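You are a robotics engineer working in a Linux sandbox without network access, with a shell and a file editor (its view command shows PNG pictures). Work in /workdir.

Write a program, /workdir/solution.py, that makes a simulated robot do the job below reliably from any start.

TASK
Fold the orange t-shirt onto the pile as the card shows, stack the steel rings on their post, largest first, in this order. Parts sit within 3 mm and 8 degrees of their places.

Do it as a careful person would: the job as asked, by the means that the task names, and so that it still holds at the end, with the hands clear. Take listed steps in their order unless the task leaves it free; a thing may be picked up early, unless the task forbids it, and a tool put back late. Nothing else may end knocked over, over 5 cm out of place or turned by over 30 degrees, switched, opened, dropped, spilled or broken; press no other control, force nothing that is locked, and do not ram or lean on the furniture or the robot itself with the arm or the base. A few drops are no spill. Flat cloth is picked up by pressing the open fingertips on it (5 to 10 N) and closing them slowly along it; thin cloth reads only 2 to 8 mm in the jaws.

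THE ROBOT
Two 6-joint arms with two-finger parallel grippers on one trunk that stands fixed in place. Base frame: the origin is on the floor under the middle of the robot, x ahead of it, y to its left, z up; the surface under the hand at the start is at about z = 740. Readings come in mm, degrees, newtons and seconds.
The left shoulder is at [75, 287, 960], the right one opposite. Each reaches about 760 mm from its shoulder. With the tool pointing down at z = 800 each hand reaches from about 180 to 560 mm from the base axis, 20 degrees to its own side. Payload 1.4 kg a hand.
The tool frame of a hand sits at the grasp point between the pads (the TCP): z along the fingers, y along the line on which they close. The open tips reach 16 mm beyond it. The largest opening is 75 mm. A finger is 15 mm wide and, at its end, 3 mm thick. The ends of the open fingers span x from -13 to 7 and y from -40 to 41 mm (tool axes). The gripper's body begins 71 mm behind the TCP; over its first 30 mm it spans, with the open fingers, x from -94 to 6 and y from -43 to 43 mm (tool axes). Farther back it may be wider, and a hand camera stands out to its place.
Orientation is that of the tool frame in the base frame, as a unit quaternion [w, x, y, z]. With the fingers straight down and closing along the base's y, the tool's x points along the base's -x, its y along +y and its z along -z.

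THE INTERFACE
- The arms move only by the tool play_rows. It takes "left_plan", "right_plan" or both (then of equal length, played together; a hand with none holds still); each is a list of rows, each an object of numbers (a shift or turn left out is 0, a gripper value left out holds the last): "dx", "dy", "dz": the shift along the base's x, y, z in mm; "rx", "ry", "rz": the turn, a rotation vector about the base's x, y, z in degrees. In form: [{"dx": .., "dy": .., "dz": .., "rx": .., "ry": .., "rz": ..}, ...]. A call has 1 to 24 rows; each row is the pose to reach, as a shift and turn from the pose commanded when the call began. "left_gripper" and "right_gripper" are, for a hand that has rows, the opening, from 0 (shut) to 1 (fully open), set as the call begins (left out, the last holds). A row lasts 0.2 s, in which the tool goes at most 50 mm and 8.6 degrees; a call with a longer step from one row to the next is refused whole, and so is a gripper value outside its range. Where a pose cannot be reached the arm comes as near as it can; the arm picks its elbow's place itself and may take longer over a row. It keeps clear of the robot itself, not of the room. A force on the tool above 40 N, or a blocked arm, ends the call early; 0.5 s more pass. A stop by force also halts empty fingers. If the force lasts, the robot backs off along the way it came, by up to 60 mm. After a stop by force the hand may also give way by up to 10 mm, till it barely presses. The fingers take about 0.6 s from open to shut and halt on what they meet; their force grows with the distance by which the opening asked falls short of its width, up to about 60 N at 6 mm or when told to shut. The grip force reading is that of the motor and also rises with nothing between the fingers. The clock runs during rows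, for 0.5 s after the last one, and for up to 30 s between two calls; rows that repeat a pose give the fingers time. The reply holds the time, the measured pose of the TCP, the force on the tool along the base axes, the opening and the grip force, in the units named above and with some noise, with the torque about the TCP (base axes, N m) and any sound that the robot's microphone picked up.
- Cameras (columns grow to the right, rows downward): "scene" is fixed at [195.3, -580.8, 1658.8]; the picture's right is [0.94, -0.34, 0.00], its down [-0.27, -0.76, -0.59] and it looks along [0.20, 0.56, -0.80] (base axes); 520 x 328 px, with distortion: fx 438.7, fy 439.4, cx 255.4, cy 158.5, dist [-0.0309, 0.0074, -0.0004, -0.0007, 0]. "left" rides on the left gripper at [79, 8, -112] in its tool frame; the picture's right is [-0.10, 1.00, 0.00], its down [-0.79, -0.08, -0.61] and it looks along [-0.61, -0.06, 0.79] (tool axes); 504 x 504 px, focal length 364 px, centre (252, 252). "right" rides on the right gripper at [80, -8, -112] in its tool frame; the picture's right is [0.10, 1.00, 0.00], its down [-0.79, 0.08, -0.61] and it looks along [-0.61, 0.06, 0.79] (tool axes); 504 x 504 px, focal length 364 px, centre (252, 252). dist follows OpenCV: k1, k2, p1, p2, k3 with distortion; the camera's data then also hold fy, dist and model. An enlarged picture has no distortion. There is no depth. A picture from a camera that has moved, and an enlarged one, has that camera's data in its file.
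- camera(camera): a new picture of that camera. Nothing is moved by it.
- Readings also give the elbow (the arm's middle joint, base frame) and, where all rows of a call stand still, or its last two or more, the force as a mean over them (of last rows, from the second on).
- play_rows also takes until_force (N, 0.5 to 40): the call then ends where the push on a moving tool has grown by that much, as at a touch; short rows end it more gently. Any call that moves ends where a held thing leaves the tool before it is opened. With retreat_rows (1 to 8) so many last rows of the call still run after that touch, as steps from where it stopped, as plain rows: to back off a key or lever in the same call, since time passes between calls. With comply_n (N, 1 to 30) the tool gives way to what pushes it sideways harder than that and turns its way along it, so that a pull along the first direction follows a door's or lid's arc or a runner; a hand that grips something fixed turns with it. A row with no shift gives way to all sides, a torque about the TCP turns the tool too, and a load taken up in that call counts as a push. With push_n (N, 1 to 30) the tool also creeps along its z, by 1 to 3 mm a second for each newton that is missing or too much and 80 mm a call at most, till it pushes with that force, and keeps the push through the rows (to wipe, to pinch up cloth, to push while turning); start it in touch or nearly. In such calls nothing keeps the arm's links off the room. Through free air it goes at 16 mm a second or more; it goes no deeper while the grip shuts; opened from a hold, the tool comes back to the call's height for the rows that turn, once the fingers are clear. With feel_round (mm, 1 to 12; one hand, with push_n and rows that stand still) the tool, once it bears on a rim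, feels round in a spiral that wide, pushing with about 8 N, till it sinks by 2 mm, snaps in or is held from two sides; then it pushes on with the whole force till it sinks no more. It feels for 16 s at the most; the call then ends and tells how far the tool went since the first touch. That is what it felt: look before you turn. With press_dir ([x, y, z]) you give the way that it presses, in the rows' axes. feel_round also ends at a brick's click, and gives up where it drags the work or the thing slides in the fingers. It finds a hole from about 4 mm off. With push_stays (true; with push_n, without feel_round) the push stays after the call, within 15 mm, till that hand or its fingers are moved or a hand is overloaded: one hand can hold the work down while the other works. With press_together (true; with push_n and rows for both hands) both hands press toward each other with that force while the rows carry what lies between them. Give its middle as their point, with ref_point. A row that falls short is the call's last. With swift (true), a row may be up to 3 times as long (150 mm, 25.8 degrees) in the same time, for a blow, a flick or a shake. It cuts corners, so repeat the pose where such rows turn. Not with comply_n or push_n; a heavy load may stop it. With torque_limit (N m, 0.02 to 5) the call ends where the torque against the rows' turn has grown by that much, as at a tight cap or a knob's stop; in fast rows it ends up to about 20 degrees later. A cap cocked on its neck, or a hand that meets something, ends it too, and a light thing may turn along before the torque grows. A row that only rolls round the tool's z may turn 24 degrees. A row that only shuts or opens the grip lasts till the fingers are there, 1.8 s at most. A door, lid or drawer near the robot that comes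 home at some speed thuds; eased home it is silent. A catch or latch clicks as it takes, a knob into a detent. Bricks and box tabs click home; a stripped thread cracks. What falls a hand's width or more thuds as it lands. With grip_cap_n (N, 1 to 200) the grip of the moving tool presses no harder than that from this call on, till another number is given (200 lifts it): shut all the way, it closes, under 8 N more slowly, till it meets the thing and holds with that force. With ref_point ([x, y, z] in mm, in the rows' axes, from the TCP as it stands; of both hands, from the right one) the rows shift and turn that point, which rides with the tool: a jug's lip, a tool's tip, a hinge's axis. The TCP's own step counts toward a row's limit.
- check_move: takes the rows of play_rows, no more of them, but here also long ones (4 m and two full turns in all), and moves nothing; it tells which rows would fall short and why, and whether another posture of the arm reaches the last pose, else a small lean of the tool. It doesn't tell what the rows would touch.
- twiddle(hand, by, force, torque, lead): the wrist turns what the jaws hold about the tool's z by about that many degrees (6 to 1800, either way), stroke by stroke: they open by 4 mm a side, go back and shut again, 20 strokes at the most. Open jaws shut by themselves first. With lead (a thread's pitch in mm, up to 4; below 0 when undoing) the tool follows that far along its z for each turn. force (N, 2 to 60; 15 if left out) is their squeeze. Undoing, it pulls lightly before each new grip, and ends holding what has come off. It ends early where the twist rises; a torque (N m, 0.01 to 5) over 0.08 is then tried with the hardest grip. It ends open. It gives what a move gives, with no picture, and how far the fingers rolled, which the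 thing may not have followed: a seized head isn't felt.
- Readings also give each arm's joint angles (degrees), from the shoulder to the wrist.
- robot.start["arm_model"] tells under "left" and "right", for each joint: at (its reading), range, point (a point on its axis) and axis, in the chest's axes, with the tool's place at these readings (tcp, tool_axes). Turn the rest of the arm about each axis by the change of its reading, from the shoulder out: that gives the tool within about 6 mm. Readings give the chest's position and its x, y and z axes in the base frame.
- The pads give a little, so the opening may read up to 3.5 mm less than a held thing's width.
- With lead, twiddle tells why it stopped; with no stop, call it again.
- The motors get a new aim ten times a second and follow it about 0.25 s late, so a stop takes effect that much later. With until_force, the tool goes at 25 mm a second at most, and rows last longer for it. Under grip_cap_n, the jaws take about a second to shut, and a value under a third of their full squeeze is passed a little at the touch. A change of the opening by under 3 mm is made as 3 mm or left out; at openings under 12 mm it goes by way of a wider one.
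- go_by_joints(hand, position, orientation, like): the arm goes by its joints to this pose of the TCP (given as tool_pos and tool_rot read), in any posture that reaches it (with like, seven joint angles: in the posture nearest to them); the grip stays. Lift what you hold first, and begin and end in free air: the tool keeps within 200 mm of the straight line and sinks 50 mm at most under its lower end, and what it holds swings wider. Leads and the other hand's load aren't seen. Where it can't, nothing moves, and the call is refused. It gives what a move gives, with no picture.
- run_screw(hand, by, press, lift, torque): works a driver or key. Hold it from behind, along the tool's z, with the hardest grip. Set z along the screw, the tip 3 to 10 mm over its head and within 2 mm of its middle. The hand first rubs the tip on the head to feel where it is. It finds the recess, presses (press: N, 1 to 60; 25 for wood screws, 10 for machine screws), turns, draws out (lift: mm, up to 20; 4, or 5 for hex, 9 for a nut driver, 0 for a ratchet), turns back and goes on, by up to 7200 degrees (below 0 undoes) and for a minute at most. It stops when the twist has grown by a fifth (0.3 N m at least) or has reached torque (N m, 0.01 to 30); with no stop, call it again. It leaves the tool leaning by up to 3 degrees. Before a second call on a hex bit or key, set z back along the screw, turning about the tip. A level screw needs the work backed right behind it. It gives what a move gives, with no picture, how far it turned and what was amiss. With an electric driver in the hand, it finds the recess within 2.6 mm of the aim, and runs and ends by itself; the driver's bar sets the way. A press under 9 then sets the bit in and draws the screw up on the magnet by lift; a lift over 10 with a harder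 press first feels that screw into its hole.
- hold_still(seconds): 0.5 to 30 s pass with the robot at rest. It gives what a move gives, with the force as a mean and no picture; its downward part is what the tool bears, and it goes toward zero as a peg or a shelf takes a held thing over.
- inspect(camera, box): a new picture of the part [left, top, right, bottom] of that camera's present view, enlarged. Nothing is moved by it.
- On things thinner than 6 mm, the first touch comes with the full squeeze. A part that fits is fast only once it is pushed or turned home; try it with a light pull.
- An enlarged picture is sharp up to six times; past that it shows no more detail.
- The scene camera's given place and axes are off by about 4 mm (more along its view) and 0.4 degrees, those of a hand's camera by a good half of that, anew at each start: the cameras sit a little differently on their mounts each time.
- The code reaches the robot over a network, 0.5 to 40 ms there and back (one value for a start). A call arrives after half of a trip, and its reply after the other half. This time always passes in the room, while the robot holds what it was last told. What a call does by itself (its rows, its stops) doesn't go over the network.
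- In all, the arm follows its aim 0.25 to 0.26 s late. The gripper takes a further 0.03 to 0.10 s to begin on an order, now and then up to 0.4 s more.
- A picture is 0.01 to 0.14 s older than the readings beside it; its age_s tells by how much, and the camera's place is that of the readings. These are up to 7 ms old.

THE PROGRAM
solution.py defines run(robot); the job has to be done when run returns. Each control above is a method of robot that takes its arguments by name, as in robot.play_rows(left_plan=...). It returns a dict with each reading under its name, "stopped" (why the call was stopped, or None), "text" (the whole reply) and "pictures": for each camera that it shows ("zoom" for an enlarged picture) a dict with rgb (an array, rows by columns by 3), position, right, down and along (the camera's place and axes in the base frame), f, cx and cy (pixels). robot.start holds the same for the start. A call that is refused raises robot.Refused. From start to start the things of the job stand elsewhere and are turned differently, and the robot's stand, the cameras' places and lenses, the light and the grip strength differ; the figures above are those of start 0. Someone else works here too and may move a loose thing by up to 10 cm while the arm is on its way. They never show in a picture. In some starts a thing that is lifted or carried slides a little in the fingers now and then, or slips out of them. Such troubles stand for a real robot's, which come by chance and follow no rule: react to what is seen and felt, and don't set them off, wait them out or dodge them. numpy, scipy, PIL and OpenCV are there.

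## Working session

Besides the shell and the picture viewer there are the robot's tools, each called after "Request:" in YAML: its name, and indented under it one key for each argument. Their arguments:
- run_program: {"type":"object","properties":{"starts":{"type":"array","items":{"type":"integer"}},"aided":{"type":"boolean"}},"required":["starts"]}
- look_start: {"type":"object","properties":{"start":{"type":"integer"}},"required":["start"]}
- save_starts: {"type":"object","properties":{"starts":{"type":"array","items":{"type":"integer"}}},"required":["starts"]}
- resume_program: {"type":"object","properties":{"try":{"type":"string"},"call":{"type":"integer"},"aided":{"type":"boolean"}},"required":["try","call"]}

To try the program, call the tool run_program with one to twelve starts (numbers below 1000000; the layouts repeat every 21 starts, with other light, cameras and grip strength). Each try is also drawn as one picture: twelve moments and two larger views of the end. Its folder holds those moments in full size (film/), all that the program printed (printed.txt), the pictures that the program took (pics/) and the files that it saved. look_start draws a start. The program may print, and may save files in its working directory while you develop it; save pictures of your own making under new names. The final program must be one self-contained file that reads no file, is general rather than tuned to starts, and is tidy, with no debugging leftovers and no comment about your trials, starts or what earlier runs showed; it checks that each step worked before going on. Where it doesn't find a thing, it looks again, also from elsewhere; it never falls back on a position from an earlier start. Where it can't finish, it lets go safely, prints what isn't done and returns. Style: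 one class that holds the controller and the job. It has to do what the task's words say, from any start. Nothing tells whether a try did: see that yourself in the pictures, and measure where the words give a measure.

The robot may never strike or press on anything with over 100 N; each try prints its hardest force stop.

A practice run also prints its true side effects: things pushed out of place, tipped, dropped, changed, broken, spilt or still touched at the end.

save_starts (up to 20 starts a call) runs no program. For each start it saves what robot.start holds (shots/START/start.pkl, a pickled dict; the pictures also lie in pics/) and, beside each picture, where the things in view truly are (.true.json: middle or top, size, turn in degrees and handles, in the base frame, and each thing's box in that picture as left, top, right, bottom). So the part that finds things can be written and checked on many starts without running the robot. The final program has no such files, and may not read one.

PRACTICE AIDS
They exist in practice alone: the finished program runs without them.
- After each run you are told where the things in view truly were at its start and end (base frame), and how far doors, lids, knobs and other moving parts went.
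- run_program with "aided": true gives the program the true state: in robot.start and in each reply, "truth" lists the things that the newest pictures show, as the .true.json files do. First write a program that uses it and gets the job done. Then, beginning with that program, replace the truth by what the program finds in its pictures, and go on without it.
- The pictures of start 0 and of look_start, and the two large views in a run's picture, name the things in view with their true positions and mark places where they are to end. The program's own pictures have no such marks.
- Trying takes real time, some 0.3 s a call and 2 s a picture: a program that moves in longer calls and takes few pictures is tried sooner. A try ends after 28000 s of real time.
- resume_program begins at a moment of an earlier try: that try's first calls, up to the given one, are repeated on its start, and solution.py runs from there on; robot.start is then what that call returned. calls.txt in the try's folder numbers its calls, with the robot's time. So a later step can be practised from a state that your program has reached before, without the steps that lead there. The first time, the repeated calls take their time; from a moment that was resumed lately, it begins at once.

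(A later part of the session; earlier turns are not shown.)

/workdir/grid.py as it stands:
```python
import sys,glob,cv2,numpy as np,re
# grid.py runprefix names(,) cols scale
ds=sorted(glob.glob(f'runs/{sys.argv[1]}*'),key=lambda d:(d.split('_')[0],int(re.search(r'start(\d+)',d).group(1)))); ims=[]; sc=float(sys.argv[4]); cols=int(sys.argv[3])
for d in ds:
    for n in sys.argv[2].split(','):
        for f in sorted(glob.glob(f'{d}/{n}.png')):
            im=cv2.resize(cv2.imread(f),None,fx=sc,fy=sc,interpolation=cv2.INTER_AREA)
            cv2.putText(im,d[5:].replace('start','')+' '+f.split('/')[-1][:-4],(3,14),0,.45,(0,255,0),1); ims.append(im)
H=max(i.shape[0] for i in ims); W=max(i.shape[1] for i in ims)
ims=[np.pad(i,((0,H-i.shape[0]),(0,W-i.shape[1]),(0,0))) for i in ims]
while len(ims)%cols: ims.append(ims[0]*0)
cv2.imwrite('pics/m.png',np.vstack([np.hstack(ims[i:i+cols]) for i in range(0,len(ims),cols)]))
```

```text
truly, at the end (base frame, mm): orange t-shirt middle [279.0, -272.0, 800.0], its own corners (two of the hem, then the upper outer ends) [[411.0, -195.0, 795.0], [417.0, -282.0, 786.0], [267.0, -199.0, 802.0], [241.0, -320.0, 830.0]], the middle of its top edge [302.0, -349.0, 775.0], 29% lying open; large ballast ring middle [491.0, -247.0, 746.0], turned -111.0 degrees; medium ballast ring middle [591.0, -194.0, 746.0], turned -174.0 degrees; small ballast ring middle [594.0, -306.0, 746.0], turned -123.0 degrees; tiny ballast ring middle [520.0, -316.0, 746.0], turned -101.0 degrees; folded orange t-shirt middle [293.0, -239.0, 771.0], turned -88.0 degrees; folded orange t-shirt middle [303.0, -235.0, 750.0], turned -91.0 degrees; probe box middle [230.0, -460.0, 755.0], turned -87.0 degrees; gauge block box middle [320.0, -460.0, 754.0],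 turned -94.0 degrees; load cell box middle [410.0, -460.0, 760.0], turned -85.0 degrees; address label middle [560.0, -480.0, 815.0], turned -90.0 degrees; brown carton left bottom flap middle [250.0, -660.0, 748.0], turned to 0.0 degrees (shut 90.0, open 0.0); brown carton left wall middle [335.0, -660.0, 748.0], turned to 2.0 degrees (shut 90.0, open 0.0); label feeder middle [586.0, -480.0, 777.0], turned -90.0 degrees; brown carton left top flap middle [420.0, -660.0, 748.0], turned to 0.0 degrees (shut 90.0, open 0.0); brown carton front bottom flap middle [246.0, -695.0, 742.0], turned to 0.0 degrees (shut 90.0, open 0.0)
truly, parts that move: brown carton left bottom flap turns from 90 (shut) to 0 (open) degrees: 0 at the start, 0 to 0 on the way, 0 at the end; brown carton left wall turns from 90 (shut) to 0 (open) degrees: 2 at the start, 2 to 2 on the way, 2 at the end; brown carton front bottom flap turns from 90 (shut) to 0 (open) degrees: 0 at the start, 0 to 0 on the way, 0 at the end; brown carton left top flap turns from 90 (shut) to 0 (open) degrees: 0 at the start, 0 to 0 on the way, 0 at the end; brown carton front top flap turns from 90 (shut) to 0 (open) degrees: 0 at the start, 0 to 0 on the way, 0 at the end

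start 499: the program ran to its end; ended at 196 s after 105 calls; force stops 1, the hardest at 48 N; side effects: none; picture: runs/019_start499/film.png
truly, at the start (base frame, mm): orange t-shirt middle [435.0, 259.0, 742.0], its own corners (two of the hem, then the upper outer ends) [[214.0, 78.0, 742.0], [193.0, 410.0, 742.0], [534.0, 518.0, 743.0], [566.0, 14.0, 743.0]], the middle of its top edge [637.0, 271.0, 742.0], 100% lying open; large ballast ring middle [538.0, -285.0, 746.0], turned -8.0 degrees; medium ballast ring middle [595.0, -79.0, 746.0], turned -169.0 degrees; small ballast ring middle [619.0, -290.0, 746.0], turned -112.0 degrees; tiny ballast ring middle [569.0, -181.0, 746.0], turned 118.0 degrees; probe box middle [230.0, -410.0, 755.0], turned -87.0 degrees; gauge block box middle [320.0, -410.0, 754.0], turned -94.0 degrees; brown carton left bottom flap middle [250.0, -610.0, 748.0], turned to 0.0 degrees (shut 90.0, open 0.0); brown carton left wall middle [335.0, -610.0, 748.0], turned to 2.0 degrees (shut 90.0, open 0.0); brown carton front bottom flap middle [246.0, -645.0, 742.0], turned to 0.0 degrees (shut 90.0, open 0.0); load cell box middle [410.0, -410.0, 760.0], turned -85.0 degrees; brown carton middle [335.0, -645.0, 742.0], turned -90.0 degrees; brown carton left top flap middle [420.0, -610.0, 748.0], turned to 0.0 degrees (shut 90.0, open 0.0); folded orange t-shirt middle [297.0, -204.0, 771.0], turned -89.0 degrees; brown carton front top flap middle [424.0, -645.0, 742.0], turned to 0.0 degrees (shut 90.0, open 0.0); folded orange t-shirt middle [307.0, -200.0, 750.0], turned -92.0 degrees
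truly, at the end (base frame, mm): orange t-shirt middle [262.0, -159.0, 786.0], its own corners (two of the hem, then the upper outer ends) [[228.0, -274.0, 794.0], [399.0, -254.0, 797.0], [249.0, -63.0, 766.0], [187.0, -81.0, 746.0]], the middle of its top edge [212.0, -20.0, 742.0], 30% lying open; large ballast ring middle [538.0, -285.0, 746.0], turned -8.0 degrees; medium ballast ring middle [595.0, -79.0, 746.0], turned -169.0 degrees; small ballast ring middle [619.0, -290.0, 746.0], turned -112.0 degrees; tiny ballast ring middle [569.0, -181.0, 746.0], turned 118.0 degrees; probe box middle [230.0, -410.0, 755.0], turned -87.0 degrees; gauge block box middle [320.0, -410.0, 754.0], turned -94.0 degrees; folded orange t-shirt middle [297.0, -204.0, 771.0], turned -89.0 degrees; folded orange t-shirt middle [307.0, -200.0, 750.0], turned -92.0 degrees; load cell box middle [410.0, -410.0, 760.0], turned -85.0 degrees; address label middle [560.0, -430.0, 815.0], turned -90.0 degrees; brown carton left bottom flap middle [250.0, -610.0, 748.0], turned to 0.0 degrees (shut 90.0, open 0.0); brown carton left wall middle [335.0, -610.0, 748.0], turned to 2.0 degrees (shut 90.0, open 0.0); brown carton left top flap middle [420.0, -610.0, 748.0], turned to 0.0 degrees (shut 90.0, open 0.0); brown carton front bottom flap middle [246.0, -645.0, 742.0], turned to 0.0 degrees (shut 90.0, open 0.0); label feeder middle [586.0, -430.0, 777.0], turned -90.0 degrees
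truly, parts that move: brown carton left bottom flap turns from 90 (shut) to 0 (open) degrees: 0 at the start, 0 to 0 on the way, 0 at the end; brown carton left wall turns from 90 (shut) to 0 (open) degrees: 2 at the start, 2 to 2 on the way, 2 at the end; brown carton front bottom flap turns from 90 (shut) to 0 (open) degrees: 0 at the start, 0 to 0 on the way, 0 at the end; brown carton left top flap turns from 90 (shut) to 0 (open) degrees: 0 at the start, 0 to 0 on the way, 0 at the end; brown carton front top flap turns from 90 (shut) to 0 (open) degrees: 0 at the start, 0 to 0 on the way, 0 at the end; brown carton back top flap turns from 90 (shut) to 0 (open) degrees: 0 at the start, 0 to 0 on the way, 0 at the end
```

```bash
cd /workdir; python3 grid.py 019 o2,o4,res 9 0.46; grep -hE 'RESULT|UNFIN|Trace|Error' runs/019*/log.txt | cut -c1-200
```

```text
RESULT rect [[-34, 297], [141, 285], [180, 443], [-44, 438]] own [[-32, 412, 21], [-27, 314, 18], [80, 448, 15], [45, 365, 8], [-9, 403, 1]] top 45.0
RESULT rect [[-51, 335], [142, 328], [156, 492], [-36, 506]] own [[-27, 473, 18], [-52, 362, 21], [32, 429, 22], [8, 374, 6], [-51, 417, 2]] top 41.0
RESULT rect [[-61, 215], [77, 173], [172, 574], [-44, 570]] own [[-18, 579, 11], [154, 570, 6], [40, 240, 21], [81, 277, 13], [-5, 205, 2]] top 41.0
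RESULT rect [[-7, -72], [3, -65], [141, 248], [5, 266]] own [[-53, 35, 54], [-6, -61, 236], [83, 176, 22], [17, 194, 6], [59, 252, 2]] top 255.0
RESULT rect [[-99, 28], [-69, -135], [117, -90], [117, 74]] own [[119, 40, 55], [122, -46, 46], [-24, 41, 62], [-54, -78, 90], [5, -109, 35]] top 101.0
RESULT rect [[-163, 158], [-75, -71], [119, -68], [-32, 209]] own [[-70, -68, 54], [101, -51, 57], [-45, 141, 26], [-107, 124, 6], [-81, 185, 2]] top 95.0
```

View /workdir/pics/m.png

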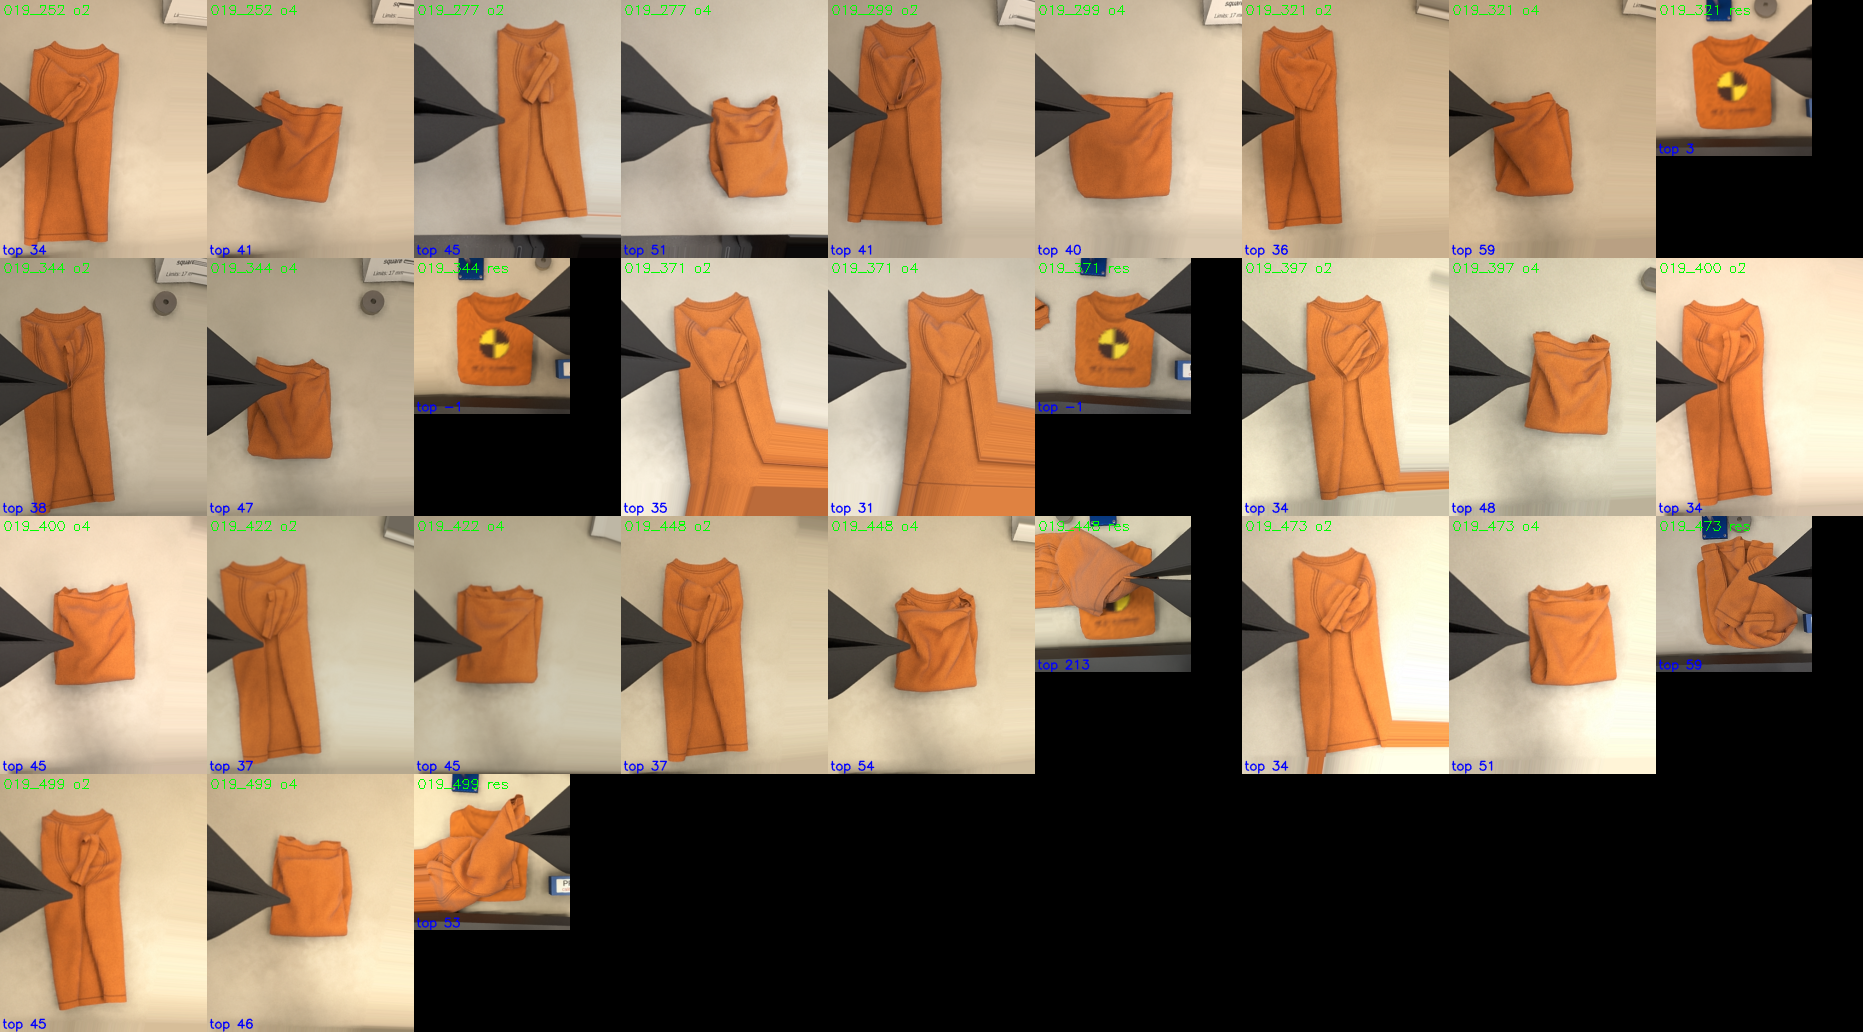

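```bash
cd /workdir && cat src/00_head.py src/10_motion.py
```

```text
"""Folds the t-shirt onto the pile, then stacks the rings on their post."""
import cv2
import numpy as np
from scipy.optimize import least_squares
from scipy.spatial.transform import Rotation

HANDS = ('left', 'right')
SIDE = {'left': 1, 'right': -1}
JOINTS = [0, 1, 3, 4, 5, 6]
ROW = ('dx', 'dy', 'dz', 'rx', 'ry', 'rz')
TABLE = 740.0
OPEN = 75.0
TIP = np.array([-3.0, 0.0, 16.0])
TCP = np.zeros(3)
UP = np.array([0.0, 0.0, 1.0])
EVEN = (1.0, 1.0, 2.0)
LEVEL = (2.5, 0.6, 2.0)

HALF_SHIRT = np.array([[0, 0], [0, 166.5], [265, 166.5], [249, 205], [343, 257], [411, 144],
                       [438, 68], [450, 54], [440, 36], [435, 18], [434, 0]])
SHIRT = np.vstack([HALF_SHIRT, (HALF_SHIRT * [1, -1])[-2:0:-1]])
LENGTH, CUFF = 450.0, np.array([296.0, 231.0])
BOX = np.array([[-0.5, -0.5], [-0.5, 0.5], [0.5, 0.5], [0.5, -0.5]])
PILE, PILE_TOP = np.array([229.0, 189.0]), TABLE + 42

RINGS = (58.0, 49.0, 40.0, 31.0)
HOLE, THICK = 12.0, 12.0
PLATE, PLATE_TOP, POST = 63.6, TABLE + 8, 63.5
TALL, CARRY = TABLE + 80, TABLE + 120
LEANS = (0, 14, 22, 30, 38, 46, 52)
CLOSE_UP = (85, 0, 420, 335)


def vec(*values):
    return np.array(values, float)


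def unit(v):
    return np.asarray(v, float) / np.linalg.norm(v)


def turn(degrees):
    """Rotation matrix of a rotation vector given in degrees."""
    return cv2.Rodrigues(np.radians(np.asarray(degrees, float)))[0]


def turn_of(matrix):
    return np.degrees(Rotation.from_matrix(matrix).as_rotvec())


def attitude(yaw, tilt=0.0, pitch=0.0):
    """Tool pointing down, pitched about its closing line, tilted along it, then yawed."""
    return turn([0, 0, yaw]) @ turn([tilt, 0, 0]) @ turn([0, -pitch, 0]) @ np.diag([-1.0, 1, -1])


def heading(v):
    return np.degrees(np.arctan2(v[1], v[0]))


def flat(v):
    return vec(v[0], v[1], 0)


def apart(a, b):
    """Distance as seen from above."""
    return np.linalg.norm(a[..., :2] - b[..., :2], axis=-1)


class Unfinished(Exception):
    pass


class Job:
    def __init__(self, robot):
        self.robot = robot
        self.state = dict(robot.start)
        chest = vec(*robot.start['chest position'])
        self.arms = {}
        for hand in HANDS:
            m = robot.start['arm_model'][hand]
            self.arms[hand] = dict(
                at=np.array(m['at'])[JOINTS], range=np.array(m['range'], float)[JOINTS],
                points=np.array(m['point'])[JOINTS] + chest,
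                axes=np.array([unit(m['axis'][i]) for i in JOINTS]), tcp=m['tcp'] + chest,
                rot=Rotation.from_matrix(np.array(m['tool_axes']).T).as_matrix())
        self.sent = {hand: self.joints(hand) for hand in HANDS}
        self.goal = {hand: self.joints(hand) for hand in HANDS}
        self.lag = {hand: vec(0.38, 1.1, 0.55, 1.0, 0.85, 0.85) for hand in HANDS}
        self.loose, self.missed = [], []
        self.bend = 35
        self.skew = self.shirt = self.pile = self.plate = self.post = None

    # ------------------------------------------------------------------- arms

    def call(self, name, **arguments):
        reply = getattr(self.robot, name)(**arguments)
        self.state.update(reply)
        return reply

    def joints(self, hand):
        """The joint readings, made to agree with the steadier reading of the tool's place."""
        q = np.array(self.state[hand + '_joint angles'], float)[JOINTS]
        tcp, _, points, axes = self.chain(hand, q)
        jac = np.radians(np.cross(axes, tcp - points).T)
        return q + np.linalg.solve(jac.T @ jac + np.eye(6), jac.T @ (self.state[hand + '_tool_pos'] - tcp))

    def opening(self, hand):
        return self.state[hand + '_opening']

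    def chain(self, hand, q):
        """TCP, tool axes, and a point on and the direction of every joint axis."""
        arm = self.arms[hand]
        rot, shift, points, axes = np.eye(3), np.zeros(3), [], []
        for point, axis, angle in zip(arm['points'], arm['axes'], q - arm['at']):
            points.append(rot @ point + shift)
            axes.append(rot @ axis)
            step = turn(axis * angle)
            shift = shift + rot @ (point - step @ point)
            rot = rot @ step
        return rot @ arm['tcp'] + shift, rot @ arm['rot'], np.array(points), np.array(axes)

    def pose(self, hand, q=None, point=TIP):
        tcp, rot = self.chain(hand, self.joints(hand) if q is None else q)[:2]
        return tcp + rot @ point, rot

    def aim(self, hand, point=TIP):
        return self.pose(hand, self.goal[hand], point)

    def bearing(self, hand, place):
        return heading(place - self.arms[hand]['points'][0])

    def solve(self, hand, place, rot, q, point=TIP, give=EVEN):
        """Joints that put a point of the tool at a place, as nearly in the attitude as they can.

        give weighs a miss about the tool's x, y and z."""
        low, high = (self.arms[hand]['range'] + [3, -3]).T
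        low[2], low[4], high[4] = self.bend, 18, 162
        q = np.clip(q, low, high)
        weight = 12 * np.array(give)[:, None] * rot.T
        for _ in range(60):
            tcp, now, points, axes = self.chain(hand, q)
            at = tcp + now @ point
            miss = np.r_[place - at, weight @ cv2.Rodrigues(rot @ now.T)[0].ravel()]
            jac = np.vstack([np.cross(axes, at - points).T, weight @ axes.T])
            free = np.ones(6, bool)
            for _ in range(3):
                j = jac * free
                step = np.degrees(np.linalg.solve(j.T @ j + 4 * np.eye(6), j.T @ miss))
                stuck = ((q <= low) & (step < 0)) | ((q >= high) & (step > 0))
                if not stuck.any():
                    break
                free &= ~stuck
            size = np.abs(step).max()
            q = np.clip(q + step * min(1, 12 / max(size, 1e-9)), low, high)
            if size < 0.01:
                break
        return q

    def reach(self, hand, place, rot, point=TIP, give=EVEN):
        """Joints for a pose, sought from the arm's plain posture."""
        bearing = self.bearing(hand, place)
        roll = (heading(rot[:, 1]) - 90 - bearing + 180) % 360 - 180
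        seed = vec(-SIDE[hand] * bearing, 30, 85, 60, 90, SIDE[hand] * np.clip(roll, -110, 110))
        return self.solve(hand, place, rot, seed, point, give)

    def can_reach(self, hand, place, rot, bend=36):
        """Whether the hand gets to a pose with its elbow still bent by this much."""
        q = self.reach(hand, place, rot)
        at, now = self.pose(hand, q)
        return q[2] > bend and max(np.linalg.norm(at - place), np.linalg.norm(turn_of(now @ rot.T))) < 1

    @staticmethod
    def friction(q):
        """How far each joint's command must lead for it to move down, and up."""
        lift = max(q[1], -10)
        return (-vec(0.35, 0.65 + 0.024 * lift, 1.0, 1.05, 0.85, 0.9),
                vec(0.35, 0.9 + 0.008 * lift, 0.75, 1.05, 0.85, 0.9))

    def shift(self, hand, start, end):
        """The row that takes the tool from one set of joints to another."""
        (a, ra), (b, rb) = self.chain(hand, start)[:2], self.chain(hand, end)[:2]
        return np.r_[b - a, turn_of(rb @ ra.T)]

    def split(self, start, end):
        """Joint commands from one to another, for each hand, in steps that a row can take."""
        moves = [self.shift(hand, start[hand], end[hand]) for hand in end]
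        if all(np.linalg.norm(m[:3]) < 49 and np.linalg.norm(m[3:]) < 8.4 for m in moves):
            return [end]
        middle = {hand: (start[hand] + end[hand]) / 2 for hand in end}
        return self.split(start, middle) + self.split(middle, end)

    def send(self, rows, width=None):
        """Plays joint commands, a list for each hand. False if the call was stopped."""
        steps = [self.sent]
        for step in zip(*rows.values()):
            steps += self.split(steps[-1], dict(zip(rows, step)))
        grips = {} if width is None else {
            hand + '_gripper': float(np.clip(width / OPEN, 0, 1)) for hand in rows}
        for first in range(1, len(steps), 24):
            part = steps[first:first + 24]
            plans = {hand + '_plan': [dict(zip(ROW, map(float, self.shift(hand, self.sent[hand], step[hand]))))
                                      for step in part] for hand in rows}
            reply = self.call('play_rows', **plans, **grips)
            self.sent = dict(self.sent, **part[-1])
            for hand in rows:
                if reply['stopped']:
                    self.goal[hand] = self.joints(hand)
                if reply['stopped'] or hand + ' hand out of reach' in reply['text']:
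                    self.sent[hand] = self.joints(hand)
            if reply['stopped']:
                return False
        return True

    def drive(self, goals, width=None, hold=0):
        """Moves through joint goals, leading each joint by its friction."""
        rows = {}
        for hand, way in goals.items():
            q = self.joints(hand)
            lead, rows[hand] = self.sent[hand] - q, []
            low, high = (self.arms[hand]['range'] + [0.3, -0.3]).T
            for goal in way:
                lead = np.clip(lead + 8 * (goal - q), *self.friction(goal))
                rows[hand].append(np.clip(goal + lead, low, high))
                q = goal
            rows[hand] += rows[hand][-1:] * hold
            self.goal[hand] = way[-1]
        return self.send(rows, width)

    def follow(self, paths, width=None, hold=0, point=TIP, give=EVEN):
        """Takes a point of each tool through its list of poses, one to a row."""
        goals = {}
        for hand, poses in paths.items():
            q, goals[hand] = self.goal[hand], []
            for place, rot in poses:
                q = self.solve(hand, place, rot, q, point, give)
                goals[hand].append(q)
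        return self.drive(goals, width, hold)

    def move(self, targets, width=None, pace=40, point=TIP, **options):
        """Straight to a pose for each hand; an attitude of None keeps the present one."""
        ends = {}
        for hand, (place, rot) in targets.items():
            start, now = self.aim(hand, point)
            ends[hand] = start, now, place - start, turn_of((now if rot is None else rot) @ now.T)
        n = int(np.ceil(max(max(np.linalg.norm(way) / pace, np.linalg.norm(swing) / 7.5, 1)
                            for _, _, way, swing in ends.values())))
        paths = {hand: [(start + way * k / n, turn(swing * k / n) @ now) for k in range(1, n + 1)]
                 for hand, (start, now, way, swing) in ends.items()}
        return self.follow(paths, width, point=point, **options)

    def move_by(self, hands, way, width=None, **options):
        return self.move({hand: (self.aim(hand)[0] + way, None) for hand in hands}, width, **options)

    def travel(self, targets, width=None, hold=0, point=TIP, give=EVEN):
        """Goes through free air by the joints, never sinking below the lower end of the way."""
        ends = {hand: (self.goal[hand], self.reach(hand, place, rot, point, give))
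                for hand, (place, rot) in targets.items()}
        n = int(np.ceil(max(max(np.linalg.norm(self.shift(hand, a, b)[:3]) / 40,
                                np.abs(b - a).max() / 7, 1) for hand, (a, b) in ends.items())))
        goals = {hand: [] for hand in ends}
        for hand, (start, end) in ends.items():
            low, high = self.pose(hand, start)[0][2], self.pose(hand, end)[0][2]
            for k in range(1, n):
                q = start + (end - start) * k / n
                at, now = self.pose(hand, q)
                at[2] = low + (high - low) * k / n
                goals[hand].append(self.solve(hand, at, now, q))
            goals[hand].append(end)
        self.drive(goals, width, hold)
        astray = [hand for hand in ends if np.linalg.norm(self.miss(hand)) > 12]
        for hand in astray:
            self.sent[hand] = self.sent[hand] - self.goal[hand] + self.joints(hand)
        if astray:
            self.drive({hand: [self.goal[hand]] for hand in astray}, hold=hold)

    def alight(self, hands):
        """Backs off and comes down to the goal again.

        Each joint then arrives from the same side every time, and stops short by a known lag."""
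        rows, sides = {}, {}
        for hand in hands:
            goal, (place, rot) = self.goal[hand], self.aim(hand)
            up = self.solve(hand, place + 28 * UP, rot, goal) - goal
            sides[hand] = np.where(up < -0.01, -1, 1)
            back = sides[hand] * np.maximum(np.abs(up), (2, 6.3, 5, 5, 4.2, 4.2))
            rows[hand] = [goal - sides[hand] * self.lag[hand] + back * k / 3 for k in (3, 3, 2, 1, 0, 0)]
        done = self.send(rows)
        for hand in hands:
            seen = sides[hand] * (self.joints(hand) - self.sent[hand])
            self.lag[hand] += 0.7 * np.clip(seen - self.lag[hand], -0.8, 0.8) * done
        return done

    def miss(self, hand):
        """How far the fingertips are from their goal."""
        return self.pose(hand)[0] - self.aim(hand)[0]

    def settle(self, hands, within=2.0, tries=2):
        """Corrects, in free air, what the soft joints have left of the last move."""
        for _ in range(tries):
            off = [hand for hand in hands if np.linalg.norm(self.miss(hand)) > within]
            if not off or not self.alight(off):
                break

    def nudge(self, hand, way, pace=5):
        """Goes on from where the tool has got to, with the joints' lag left as it is."""
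        q, (place, rot) = self.joints(hand), self.pose(hand)
        n = int(np.ceil(np.linalg.norm(way) / pace + 1e-6))
        goals = [self.solve(hand, place + way * min(k / n, 1), rot, q) for k in range(1, n + 2)]
        self.goal[hand] = goals[-1]
        return self.send({hand: [self.sent[hand] + goal - q for goal in goals]})

    def grip(self, hands, width, rows=1):
        return self.send({hand: [self.sent[hand]] * rows for hand in hands}, width)

    def park(self, hand):
        place = vec(270, 330 * SIDE[hand], 960)
        if np.linalg.norm(self.aim(hand)[0] - place) > 20:
            self.travel({hand: (place, attitude(0))})

    def yields(self, hand, place):
        """By how much the arm gives here for each newton that it presses down with."""
        return 1.7 * (apart(place, self.arms[hand]['points'][0]) / 500) ** 1.5

    def touch_down(self, targets, force, give=EVEN):
        """Lowers the fingertips onto a surface about here, till they bear on it with about this force."""
        yields = {hand: max(2.5, force * self.yields(hand, place)) for hand, (place, _) in targets.items()}
        self.move({hand: (place - yields[hand] * UP, rot) for hand, (place, rot) in targets.items()},
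                  pace=9, hold=1, give=give)
        for _ in range(3):
            extra = {hand: yields[hand] - self.miss(hand)[2] for hand in targets}
            off = [hand for hand in targets if not -5 < extra[hand] < 0.3 * yields[hand]]
            for hand in off:
                place = self.aim(hand)[0] - np.clip(extra[hand] + 1, -8, 6) * UP
                self.goal[hand] = self.solve(hand, place, targets[hand][1], self.goal[hand], give=give)
            if not off or not self.drive({hand: [self.goal[hand]] for hand in off}, hold=1):
                break
```

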